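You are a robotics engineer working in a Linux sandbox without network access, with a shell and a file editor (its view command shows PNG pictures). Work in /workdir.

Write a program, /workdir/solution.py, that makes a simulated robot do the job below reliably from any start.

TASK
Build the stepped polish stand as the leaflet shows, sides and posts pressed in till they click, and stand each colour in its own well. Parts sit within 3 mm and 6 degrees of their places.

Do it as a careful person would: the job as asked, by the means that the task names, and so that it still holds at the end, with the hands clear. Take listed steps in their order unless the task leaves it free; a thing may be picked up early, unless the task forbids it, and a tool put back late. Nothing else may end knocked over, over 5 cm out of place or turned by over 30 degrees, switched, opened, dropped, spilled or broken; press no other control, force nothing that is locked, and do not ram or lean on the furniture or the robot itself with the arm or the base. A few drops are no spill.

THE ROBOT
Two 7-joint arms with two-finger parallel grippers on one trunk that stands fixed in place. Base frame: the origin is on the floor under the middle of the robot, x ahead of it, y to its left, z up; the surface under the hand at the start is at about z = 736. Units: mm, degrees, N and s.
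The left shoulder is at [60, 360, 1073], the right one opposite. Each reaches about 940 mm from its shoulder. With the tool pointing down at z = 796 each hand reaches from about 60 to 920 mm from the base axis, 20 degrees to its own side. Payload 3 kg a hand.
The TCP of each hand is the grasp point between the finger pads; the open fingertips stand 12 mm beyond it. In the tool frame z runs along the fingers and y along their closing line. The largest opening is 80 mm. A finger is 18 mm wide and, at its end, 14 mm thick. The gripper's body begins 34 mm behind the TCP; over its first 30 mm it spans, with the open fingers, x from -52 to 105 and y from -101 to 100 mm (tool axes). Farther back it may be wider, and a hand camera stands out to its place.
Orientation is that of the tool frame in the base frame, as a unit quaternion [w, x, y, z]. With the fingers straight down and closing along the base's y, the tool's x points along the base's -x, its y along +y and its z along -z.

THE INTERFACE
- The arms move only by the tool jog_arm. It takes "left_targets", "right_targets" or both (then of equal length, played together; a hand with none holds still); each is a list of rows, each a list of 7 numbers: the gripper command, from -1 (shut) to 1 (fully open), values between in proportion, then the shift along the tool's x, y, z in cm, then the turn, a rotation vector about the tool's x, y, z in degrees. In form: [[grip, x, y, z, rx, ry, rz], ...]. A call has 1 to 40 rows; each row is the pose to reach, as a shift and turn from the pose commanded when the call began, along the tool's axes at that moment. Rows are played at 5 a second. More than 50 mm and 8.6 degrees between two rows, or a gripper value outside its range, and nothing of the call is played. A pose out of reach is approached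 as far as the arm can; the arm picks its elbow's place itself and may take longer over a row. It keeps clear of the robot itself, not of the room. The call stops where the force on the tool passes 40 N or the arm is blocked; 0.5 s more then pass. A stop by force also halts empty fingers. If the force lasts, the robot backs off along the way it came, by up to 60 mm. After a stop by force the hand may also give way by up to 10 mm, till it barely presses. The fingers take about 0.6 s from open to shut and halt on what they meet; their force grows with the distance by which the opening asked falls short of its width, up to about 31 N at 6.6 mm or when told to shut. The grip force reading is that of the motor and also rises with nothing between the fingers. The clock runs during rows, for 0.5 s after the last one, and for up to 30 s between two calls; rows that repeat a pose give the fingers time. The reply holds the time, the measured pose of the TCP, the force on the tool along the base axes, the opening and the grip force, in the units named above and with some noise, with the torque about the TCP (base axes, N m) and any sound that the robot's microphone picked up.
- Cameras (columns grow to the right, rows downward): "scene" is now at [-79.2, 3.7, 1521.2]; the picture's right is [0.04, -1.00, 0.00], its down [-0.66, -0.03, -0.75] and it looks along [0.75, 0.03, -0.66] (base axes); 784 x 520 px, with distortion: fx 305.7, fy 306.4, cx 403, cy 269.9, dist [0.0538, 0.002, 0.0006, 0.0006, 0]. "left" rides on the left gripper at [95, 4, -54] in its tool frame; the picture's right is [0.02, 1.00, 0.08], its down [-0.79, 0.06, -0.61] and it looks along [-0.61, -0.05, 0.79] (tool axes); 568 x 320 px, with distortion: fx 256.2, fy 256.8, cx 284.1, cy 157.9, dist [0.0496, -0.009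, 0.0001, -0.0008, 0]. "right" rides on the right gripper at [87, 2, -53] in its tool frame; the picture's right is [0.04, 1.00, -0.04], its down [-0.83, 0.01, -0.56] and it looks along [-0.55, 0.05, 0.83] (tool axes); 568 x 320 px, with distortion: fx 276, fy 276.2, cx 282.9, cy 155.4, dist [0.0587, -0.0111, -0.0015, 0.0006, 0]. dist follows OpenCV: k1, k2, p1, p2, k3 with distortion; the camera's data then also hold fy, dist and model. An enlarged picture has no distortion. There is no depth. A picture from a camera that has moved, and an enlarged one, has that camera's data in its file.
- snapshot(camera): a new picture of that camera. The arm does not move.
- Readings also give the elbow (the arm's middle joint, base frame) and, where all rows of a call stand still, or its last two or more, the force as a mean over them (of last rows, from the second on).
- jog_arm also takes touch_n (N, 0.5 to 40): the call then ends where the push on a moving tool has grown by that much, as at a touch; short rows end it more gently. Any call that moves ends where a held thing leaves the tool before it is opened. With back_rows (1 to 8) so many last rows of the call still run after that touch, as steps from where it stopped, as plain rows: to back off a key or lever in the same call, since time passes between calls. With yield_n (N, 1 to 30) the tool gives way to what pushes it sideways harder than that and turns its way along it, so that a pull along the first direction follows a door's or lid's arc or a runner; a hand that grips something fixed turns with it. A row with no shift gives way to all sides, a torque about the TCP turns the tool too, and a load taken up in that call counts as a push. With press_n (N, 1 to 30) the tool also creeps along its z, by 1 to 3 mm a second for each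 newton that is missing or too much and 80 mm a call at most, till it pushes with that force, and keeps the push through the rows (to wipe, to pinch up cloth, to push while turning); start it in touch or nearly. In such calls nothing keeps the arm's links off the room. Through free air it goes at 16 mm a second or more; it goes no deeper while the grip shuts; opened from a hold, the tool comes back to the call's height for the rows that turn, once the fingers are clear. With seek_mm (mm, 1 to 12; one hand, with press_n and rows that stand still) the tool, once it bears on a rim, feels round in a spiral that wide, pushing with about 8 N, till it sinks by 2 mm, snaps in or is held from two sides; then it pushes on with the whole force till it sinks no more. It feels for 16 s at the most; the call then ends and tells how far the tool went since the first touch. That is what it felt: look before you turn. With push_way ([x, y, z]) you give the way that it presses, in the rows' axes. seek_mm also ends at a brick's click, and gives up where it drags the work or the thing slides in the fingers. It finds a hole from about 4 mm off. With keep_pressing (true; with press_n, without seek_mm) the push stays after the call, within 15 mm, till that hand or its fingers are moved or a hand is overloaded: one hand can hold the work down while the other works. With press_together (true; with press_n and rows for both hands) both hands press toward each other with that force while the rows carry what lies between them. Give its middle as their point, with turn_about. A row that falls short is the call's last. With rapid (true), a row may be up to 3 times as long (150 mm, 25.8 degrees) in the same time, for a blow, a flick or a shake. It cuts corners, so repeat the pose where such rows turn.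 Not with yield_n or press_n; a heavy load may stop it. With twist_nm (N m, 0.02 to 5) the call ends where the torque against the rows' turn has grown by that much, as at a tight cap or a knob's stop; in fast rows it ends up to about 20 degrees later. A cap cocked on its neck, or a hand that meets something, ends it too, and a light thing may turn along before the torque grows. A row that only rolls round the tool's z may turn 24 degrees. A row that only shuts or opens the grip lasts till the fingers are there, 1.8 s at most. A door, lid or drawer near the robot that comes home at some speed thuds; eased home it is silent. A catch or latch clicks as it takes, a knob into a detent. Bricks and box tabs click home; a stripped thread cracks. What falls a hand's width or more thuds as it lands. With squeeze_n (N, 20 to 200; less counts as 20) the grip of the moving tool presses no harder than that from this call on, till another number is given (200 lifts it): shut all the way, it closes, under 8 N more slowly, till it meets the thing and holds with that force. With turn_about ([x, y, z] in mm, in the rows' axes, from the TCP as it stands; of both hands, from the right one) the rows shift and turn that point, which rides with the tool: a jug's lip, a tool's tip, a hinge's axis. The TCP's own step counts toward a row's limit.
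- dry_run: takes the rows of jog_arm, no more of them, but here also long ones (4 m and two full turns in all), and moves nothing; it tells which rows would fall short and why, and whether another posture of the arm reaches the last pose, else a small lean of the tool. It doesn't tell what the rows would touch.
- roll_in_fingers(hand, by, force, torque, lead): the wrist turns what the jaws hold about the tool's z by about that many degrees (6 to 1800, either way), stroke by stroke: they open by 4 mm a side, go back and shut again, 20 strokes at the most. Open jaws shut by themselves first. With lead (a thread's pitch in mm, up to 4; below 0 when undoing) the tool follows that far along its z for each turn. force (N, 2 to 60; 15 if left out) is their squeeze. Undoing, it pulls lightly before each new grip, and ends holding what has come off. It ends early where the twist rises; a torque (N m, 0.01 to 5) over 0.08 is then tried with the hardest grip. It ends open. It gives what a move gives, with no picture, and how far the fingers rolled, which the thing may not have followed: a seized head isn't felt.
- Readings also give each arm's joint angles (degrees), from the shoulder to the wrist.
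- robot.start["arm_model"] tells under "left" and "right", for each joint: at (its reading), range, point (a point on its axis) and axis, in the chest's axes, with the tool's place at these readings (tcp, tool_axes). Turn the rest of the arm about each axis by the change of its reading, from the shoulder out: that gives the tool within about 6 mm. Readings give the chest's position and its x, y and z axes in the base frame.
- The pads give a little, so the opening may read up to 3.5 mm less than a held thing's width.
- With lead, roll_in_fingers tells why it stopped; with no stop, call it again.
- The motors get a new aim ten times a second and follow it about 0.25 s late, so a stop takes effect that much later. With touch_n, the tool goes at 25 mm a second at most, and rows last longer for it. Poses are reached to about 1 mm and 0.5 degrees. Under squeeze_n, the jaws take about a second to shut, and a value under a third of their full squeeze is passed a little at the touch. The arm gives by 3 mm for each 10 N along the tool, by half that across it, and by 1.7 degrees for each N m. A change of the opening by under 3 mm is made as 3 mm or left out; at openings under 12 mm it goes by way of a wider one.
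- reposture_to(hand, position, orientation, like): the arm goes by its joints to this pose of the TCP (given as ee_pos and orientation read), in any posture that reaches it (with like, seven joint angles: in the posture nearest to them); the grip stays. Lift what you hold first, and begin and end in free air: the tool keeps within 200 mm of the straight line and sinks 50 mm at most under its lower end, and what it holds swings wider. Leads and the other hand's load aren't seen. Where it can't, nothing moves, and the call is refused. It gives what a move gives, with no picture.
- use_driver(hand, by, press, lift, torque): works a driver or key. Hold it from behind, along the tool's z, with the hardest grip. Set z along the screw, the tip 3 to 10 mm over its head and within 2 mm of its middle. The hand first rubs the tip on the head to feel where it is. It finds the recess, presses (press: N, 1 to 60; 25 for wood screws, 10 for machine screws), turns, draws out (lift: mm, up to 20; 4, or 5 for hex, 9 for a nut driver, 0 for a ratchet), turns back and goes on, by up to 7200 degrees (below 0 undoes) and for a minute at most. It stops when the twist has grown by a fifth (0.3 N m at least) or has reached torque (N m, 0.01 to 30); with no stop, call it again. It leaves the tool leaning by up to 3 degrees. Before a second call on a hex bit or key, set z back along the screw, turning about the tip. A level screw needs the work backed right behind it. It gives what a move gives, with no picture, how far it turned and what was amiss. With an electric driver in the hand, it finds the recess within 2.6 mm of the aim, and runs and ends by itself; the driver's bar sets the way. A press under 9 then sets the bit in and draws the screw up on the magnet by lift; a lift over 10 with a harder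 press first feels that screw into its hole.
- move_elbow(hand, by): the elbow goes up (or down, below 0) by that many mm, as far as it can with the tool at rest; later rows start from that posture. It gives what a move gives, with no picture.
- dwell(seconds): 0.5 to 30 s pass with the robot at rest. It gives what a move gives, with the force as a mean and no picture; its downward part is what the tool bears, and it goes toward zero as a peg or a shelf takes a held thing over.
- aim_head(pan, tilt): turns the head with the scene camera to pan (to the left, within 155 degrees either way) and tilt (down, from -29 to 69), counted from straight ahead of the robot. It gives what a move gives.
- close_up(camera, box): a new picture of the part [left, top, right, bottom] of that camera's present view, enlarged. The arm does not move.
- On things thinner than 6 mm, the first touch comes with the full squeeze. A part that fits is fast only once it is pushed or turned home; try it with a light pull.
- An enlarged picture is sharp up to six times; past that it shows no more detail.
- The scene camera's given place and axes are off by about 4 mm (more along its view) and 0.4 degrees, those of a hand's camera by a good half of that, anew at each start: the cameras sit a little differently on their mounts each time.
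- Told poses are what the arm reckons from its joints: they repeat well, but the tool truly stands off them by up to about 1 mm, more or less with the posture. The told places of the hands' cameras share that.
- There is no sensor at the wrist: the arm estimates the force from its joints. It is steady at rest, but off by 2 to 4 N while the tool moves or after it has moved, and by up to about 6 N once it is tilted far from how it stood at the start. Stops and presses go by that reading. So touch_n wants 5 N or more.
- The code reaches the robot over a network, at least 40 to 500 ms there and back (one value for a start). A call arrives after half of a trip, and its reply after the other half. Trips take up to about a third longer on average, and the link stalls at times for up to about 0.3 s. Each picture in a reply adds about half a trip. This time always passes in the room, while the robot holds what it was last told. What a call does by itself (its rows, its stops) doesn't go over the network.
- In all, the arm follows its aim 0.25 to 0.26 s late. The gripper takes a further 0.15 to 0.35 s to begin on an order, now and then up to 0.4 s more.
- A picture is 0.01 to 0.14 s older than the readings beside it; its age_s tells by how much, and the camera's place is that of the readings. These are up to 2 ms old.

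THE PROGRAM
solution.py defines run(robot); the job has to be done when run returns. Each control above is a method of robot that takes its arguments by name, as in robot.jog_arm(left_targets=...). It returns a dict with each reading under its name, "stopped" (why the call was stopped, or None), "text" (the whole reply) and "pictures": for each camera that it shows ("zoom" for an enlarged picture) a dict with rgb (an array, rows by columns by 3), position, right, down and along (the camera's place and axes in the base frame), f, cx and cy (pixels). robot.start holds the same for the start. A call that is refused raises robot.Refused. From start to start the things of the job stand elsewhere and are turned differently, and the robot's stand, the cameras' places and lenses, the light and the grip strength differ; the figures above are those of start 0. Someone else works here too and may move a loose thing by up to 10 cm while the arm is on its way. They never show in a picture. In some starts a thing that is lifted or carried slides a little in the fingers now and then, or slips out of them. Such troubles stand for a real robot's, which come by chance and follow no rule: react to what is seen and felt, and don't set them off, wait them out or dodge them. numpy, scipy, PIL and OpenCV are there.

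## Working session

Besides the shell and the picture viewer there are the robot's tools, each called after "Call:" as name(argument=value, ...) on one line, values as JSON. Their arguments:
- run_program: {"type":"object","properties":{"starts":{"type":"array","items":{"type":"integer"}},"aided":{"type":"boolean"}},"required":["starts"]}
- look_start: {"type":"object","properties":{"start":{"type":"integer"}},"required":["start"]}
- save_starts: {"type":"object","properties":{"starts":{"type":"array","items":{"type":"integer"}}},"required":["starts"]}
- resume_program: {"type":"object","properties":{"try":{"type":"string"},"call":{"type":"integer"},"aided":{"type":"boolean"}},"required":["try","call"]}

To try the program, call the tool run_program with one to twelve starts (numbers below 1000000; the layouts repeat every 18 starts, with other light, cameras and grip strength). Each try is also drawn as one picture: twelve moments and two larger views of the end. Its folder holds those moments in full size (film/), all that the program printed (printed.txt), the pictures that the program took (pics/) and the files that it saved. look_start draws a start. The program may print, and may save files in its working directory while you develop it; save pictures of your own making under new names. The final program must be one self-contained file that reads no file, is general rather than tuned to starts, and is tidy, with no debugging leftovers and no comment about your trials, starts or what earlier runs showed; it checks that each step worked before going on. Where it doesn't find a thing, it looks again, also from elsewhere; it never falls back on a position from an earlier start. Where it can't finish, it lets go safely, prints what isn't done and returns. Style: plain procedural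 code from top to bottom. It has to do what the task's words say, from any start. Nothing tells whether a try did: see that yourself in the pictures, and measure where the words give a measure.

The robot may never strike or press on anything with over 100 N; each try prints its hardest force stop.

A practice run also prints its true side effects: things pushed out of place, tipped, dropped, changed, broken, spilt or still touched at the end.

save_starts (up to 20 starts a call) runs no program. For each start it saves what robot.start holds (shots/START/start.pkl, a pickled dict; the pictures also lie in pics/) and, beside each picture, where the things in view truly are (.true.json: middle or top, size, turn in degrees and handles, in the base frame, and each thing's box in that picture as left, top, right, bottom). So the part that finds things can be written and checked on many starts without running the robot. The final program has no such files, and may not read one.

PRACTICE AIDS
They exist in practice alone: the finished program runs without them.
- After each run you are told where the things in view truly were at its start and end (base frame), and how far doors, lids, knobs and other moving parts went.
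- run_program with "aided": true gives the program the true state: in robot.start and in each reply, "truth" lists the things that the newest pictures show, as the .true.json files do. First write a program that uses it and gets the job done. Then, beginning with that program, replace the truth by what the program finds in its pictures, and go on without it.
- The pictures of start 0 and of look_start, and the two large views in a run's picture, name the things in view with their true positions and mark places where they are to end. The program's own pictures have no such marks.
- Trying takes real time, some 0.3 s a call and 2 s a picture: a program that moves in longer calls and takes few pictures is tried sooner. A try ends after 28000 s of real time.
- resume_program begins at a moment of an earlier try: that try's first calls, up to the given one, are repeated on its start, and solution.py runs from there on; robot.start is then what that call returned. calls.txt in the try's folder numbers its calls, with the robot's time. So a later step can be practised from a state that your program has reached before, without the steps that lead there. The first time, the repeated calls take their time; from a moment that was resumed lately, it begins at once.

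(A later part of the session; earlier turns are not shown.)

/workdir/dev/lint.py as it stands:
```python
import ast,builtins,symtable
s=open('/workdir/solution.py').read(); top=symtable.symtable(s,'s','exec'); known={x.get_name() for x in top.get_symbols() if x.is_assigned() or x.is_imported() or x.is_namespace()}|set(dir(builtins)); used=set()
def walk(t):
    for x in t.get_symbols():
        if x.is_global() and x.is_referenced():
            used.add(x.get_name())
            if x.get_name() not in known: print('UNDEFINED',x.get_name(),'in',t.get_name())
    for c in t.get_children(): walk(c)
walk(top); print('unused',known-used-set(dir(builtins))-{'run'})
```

View /tmp/end0.png

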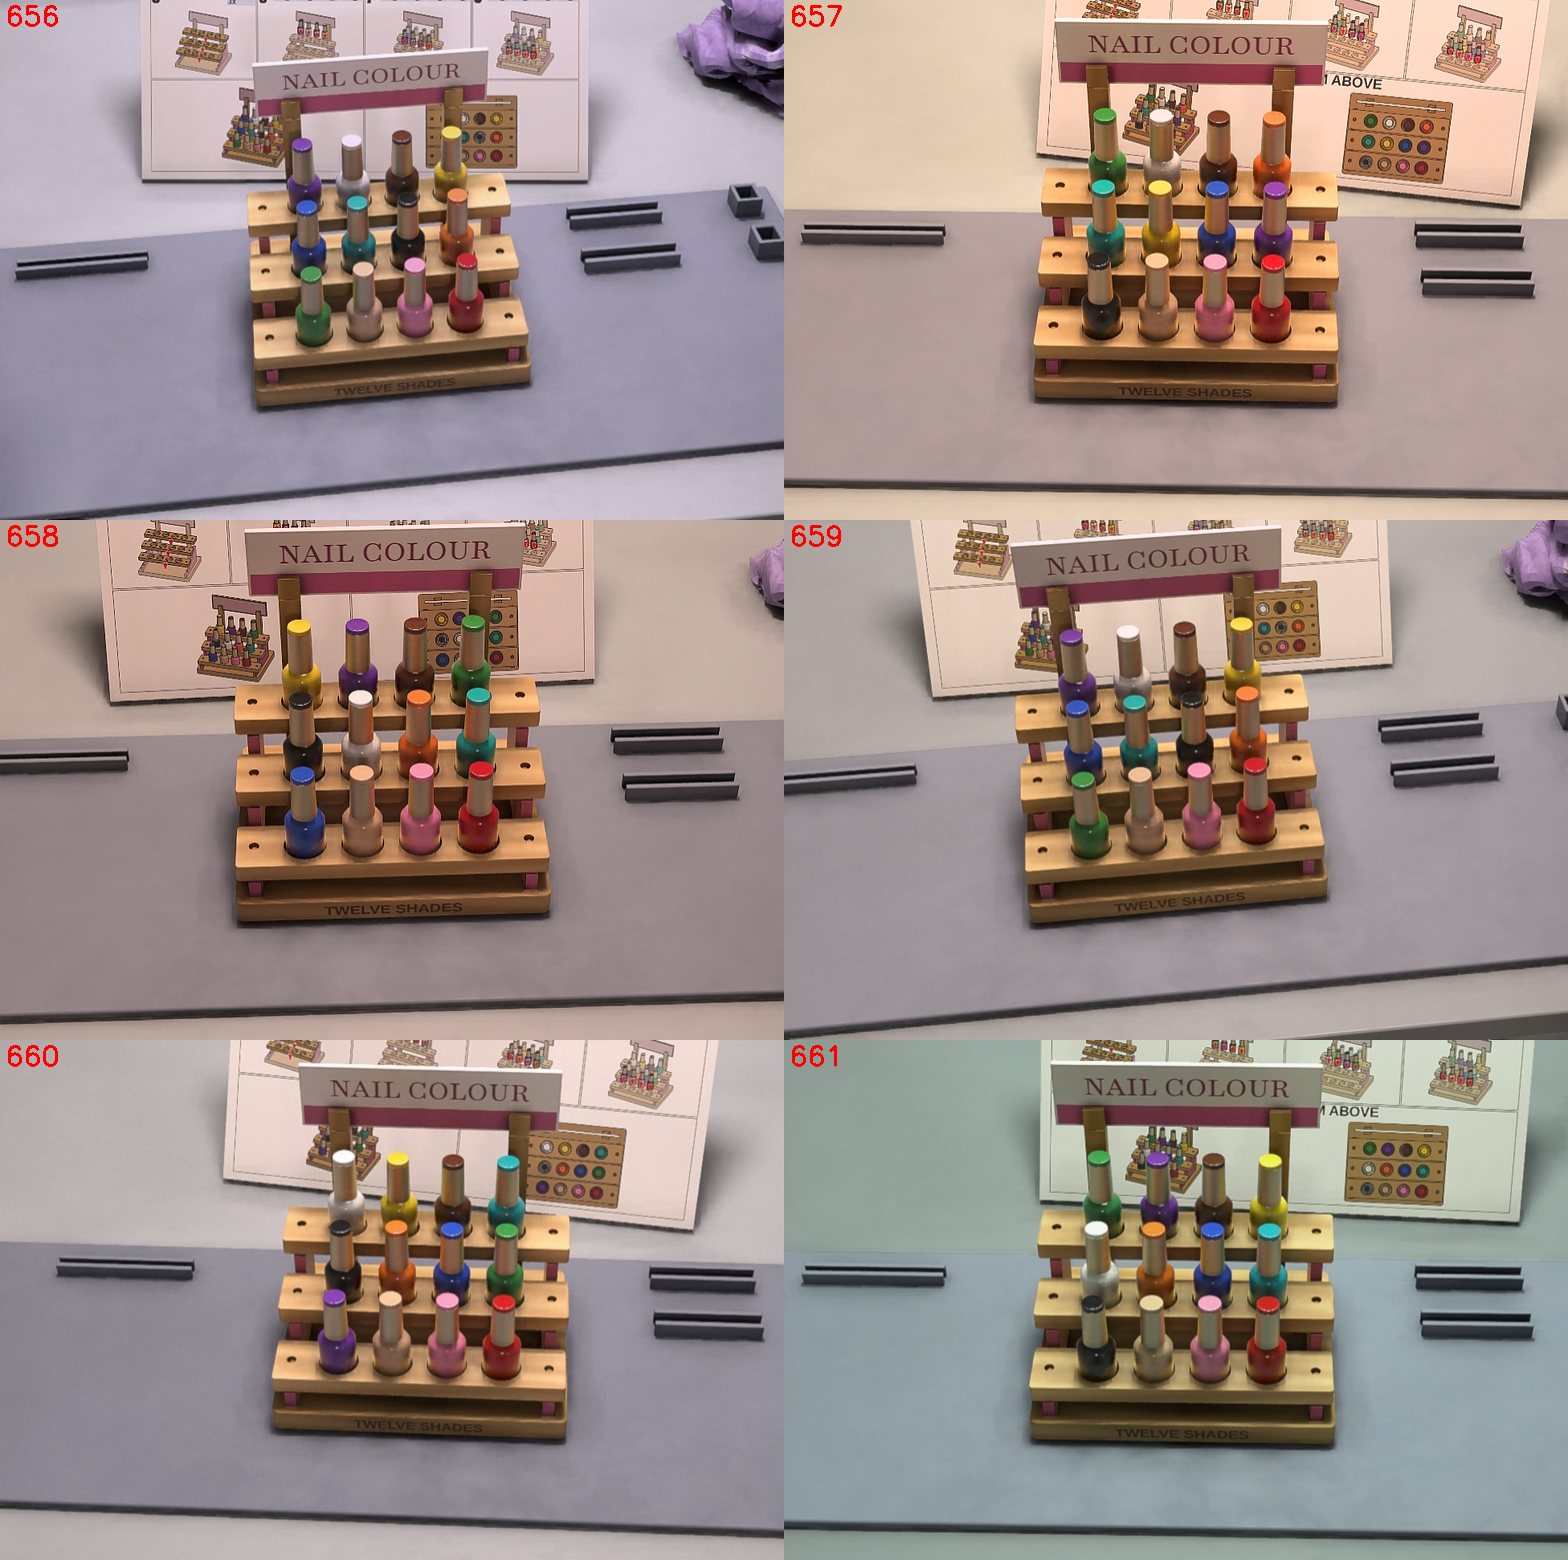

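View /tmp/end1.png

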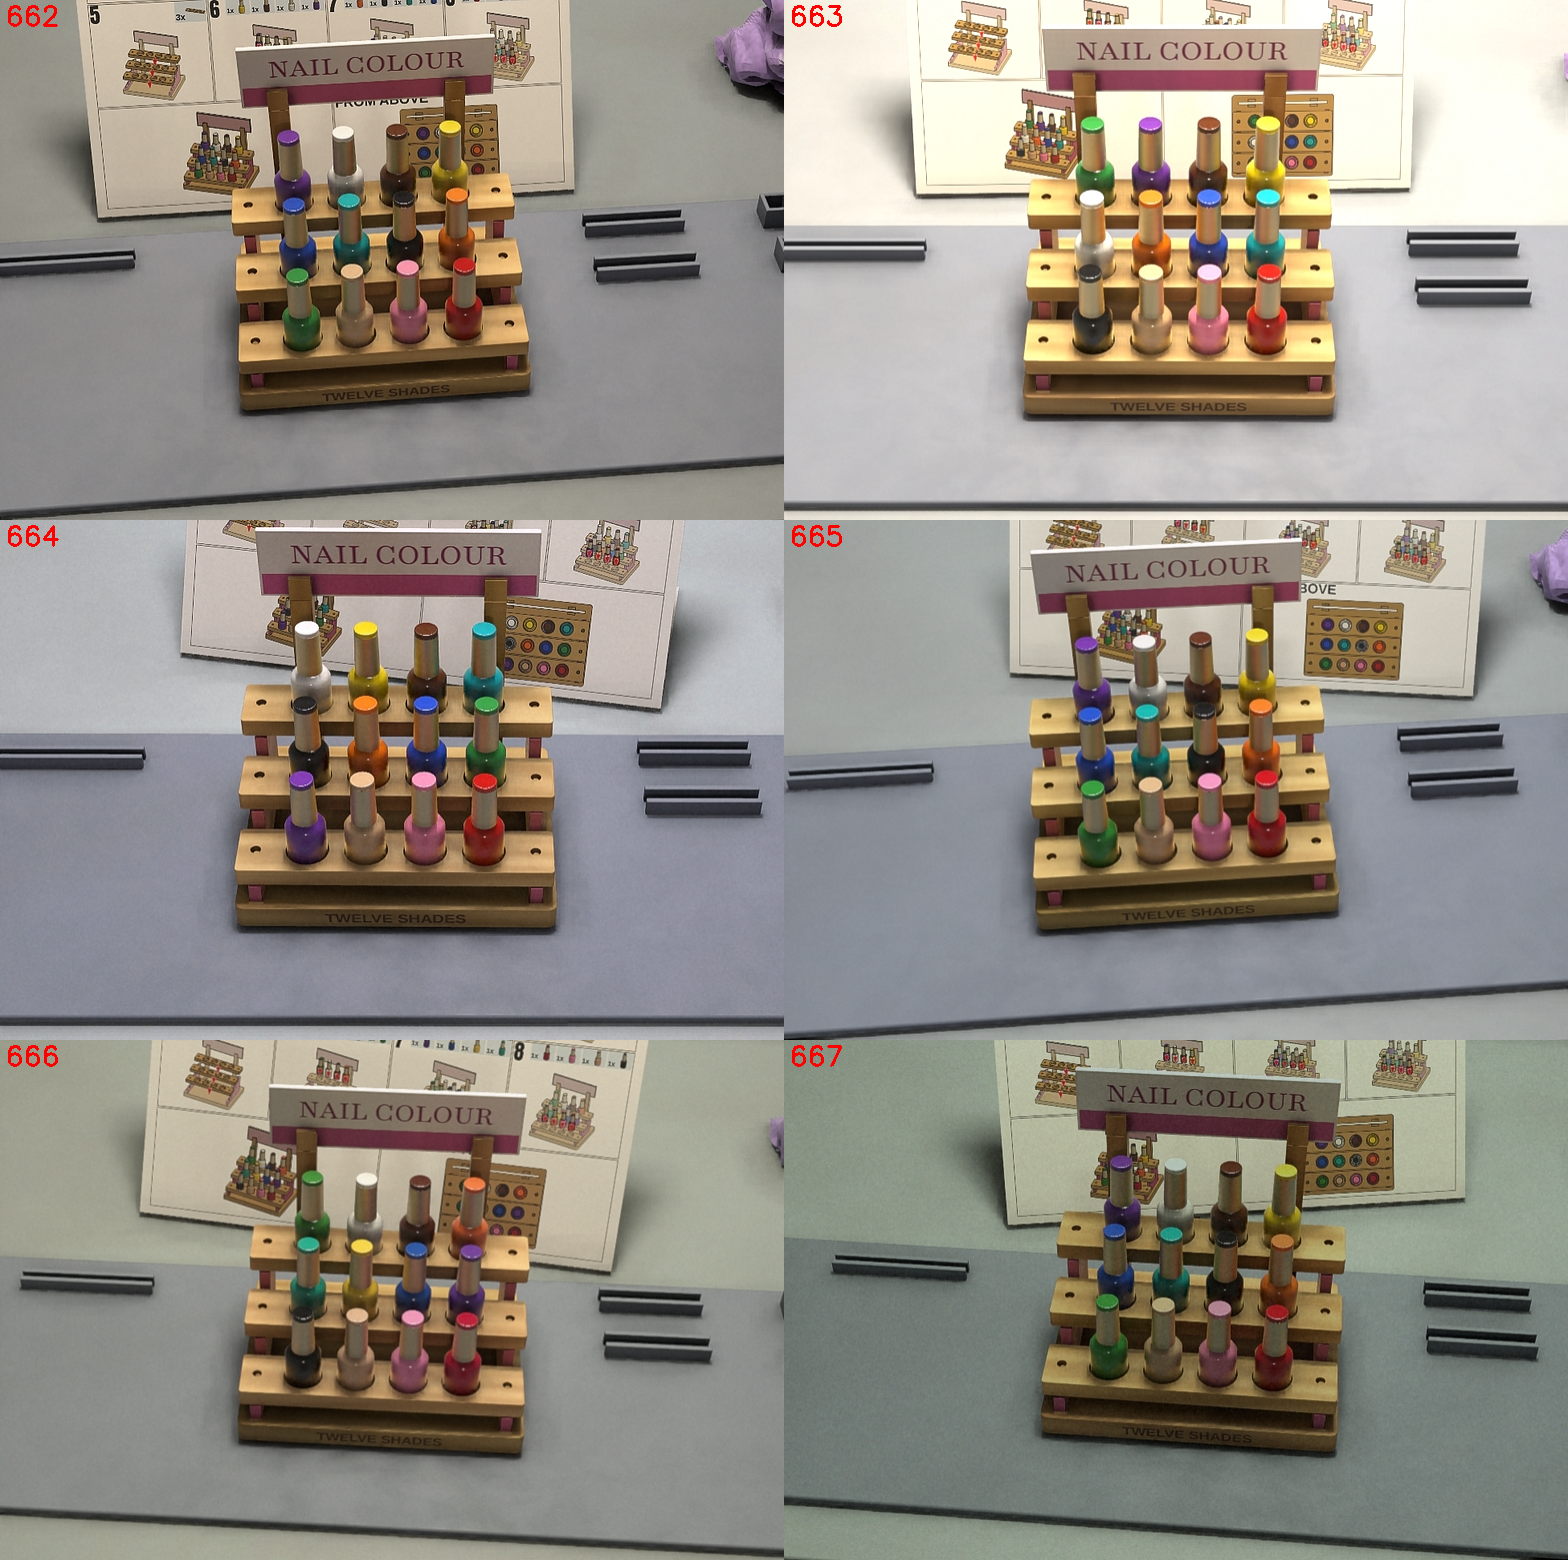

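```bash
cd /workdir; cmp solution.py runs/054_start667/solution.py && echo "same as last run"; sed -n 1,25p solution.py; echo ...; grep -nE "open\(|pickle|truth|imread|imwrite|\.save\(|np\.load|note\(|#D|TODO|debug|trial|start [0-9]|earlier run" solution.py; grep -n "print(" solution.py; cd dev; python3 lint.py
```

```text
same as last run
"""Build the stepped polish stand and stand each bottle in the well that the leaflet gives it.

Every part is found by matching a model of its edges to the pictures. It is looked at again
before it is gripped, once more in the fingers above its place, and after it is let go.
Lengths are in mm and angles in degrees; poses are 4 x 4 matrices in the robot's base frame.
A part's own frame has its origin in the middle of its underside, x towards the back of the
finished stand and y towards its left.
"""
import itertools

import cv2
import numpy as np
from scipy.linalg import block_diag
from scipy.ndimage import distance_transform_edt
from scipy.optimize import linear_sum_assignment
from scipy.spatial.transform import Rotation


class Record:
    """Some values under their names."""

    def __init__(self, **values):
        vars(self).update(values)


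...
2265:            print('While letting go:', setback)
2275:            print('Setback:', setback)
2278:        print('Not done: the ' + slot.name)
unused set()
```

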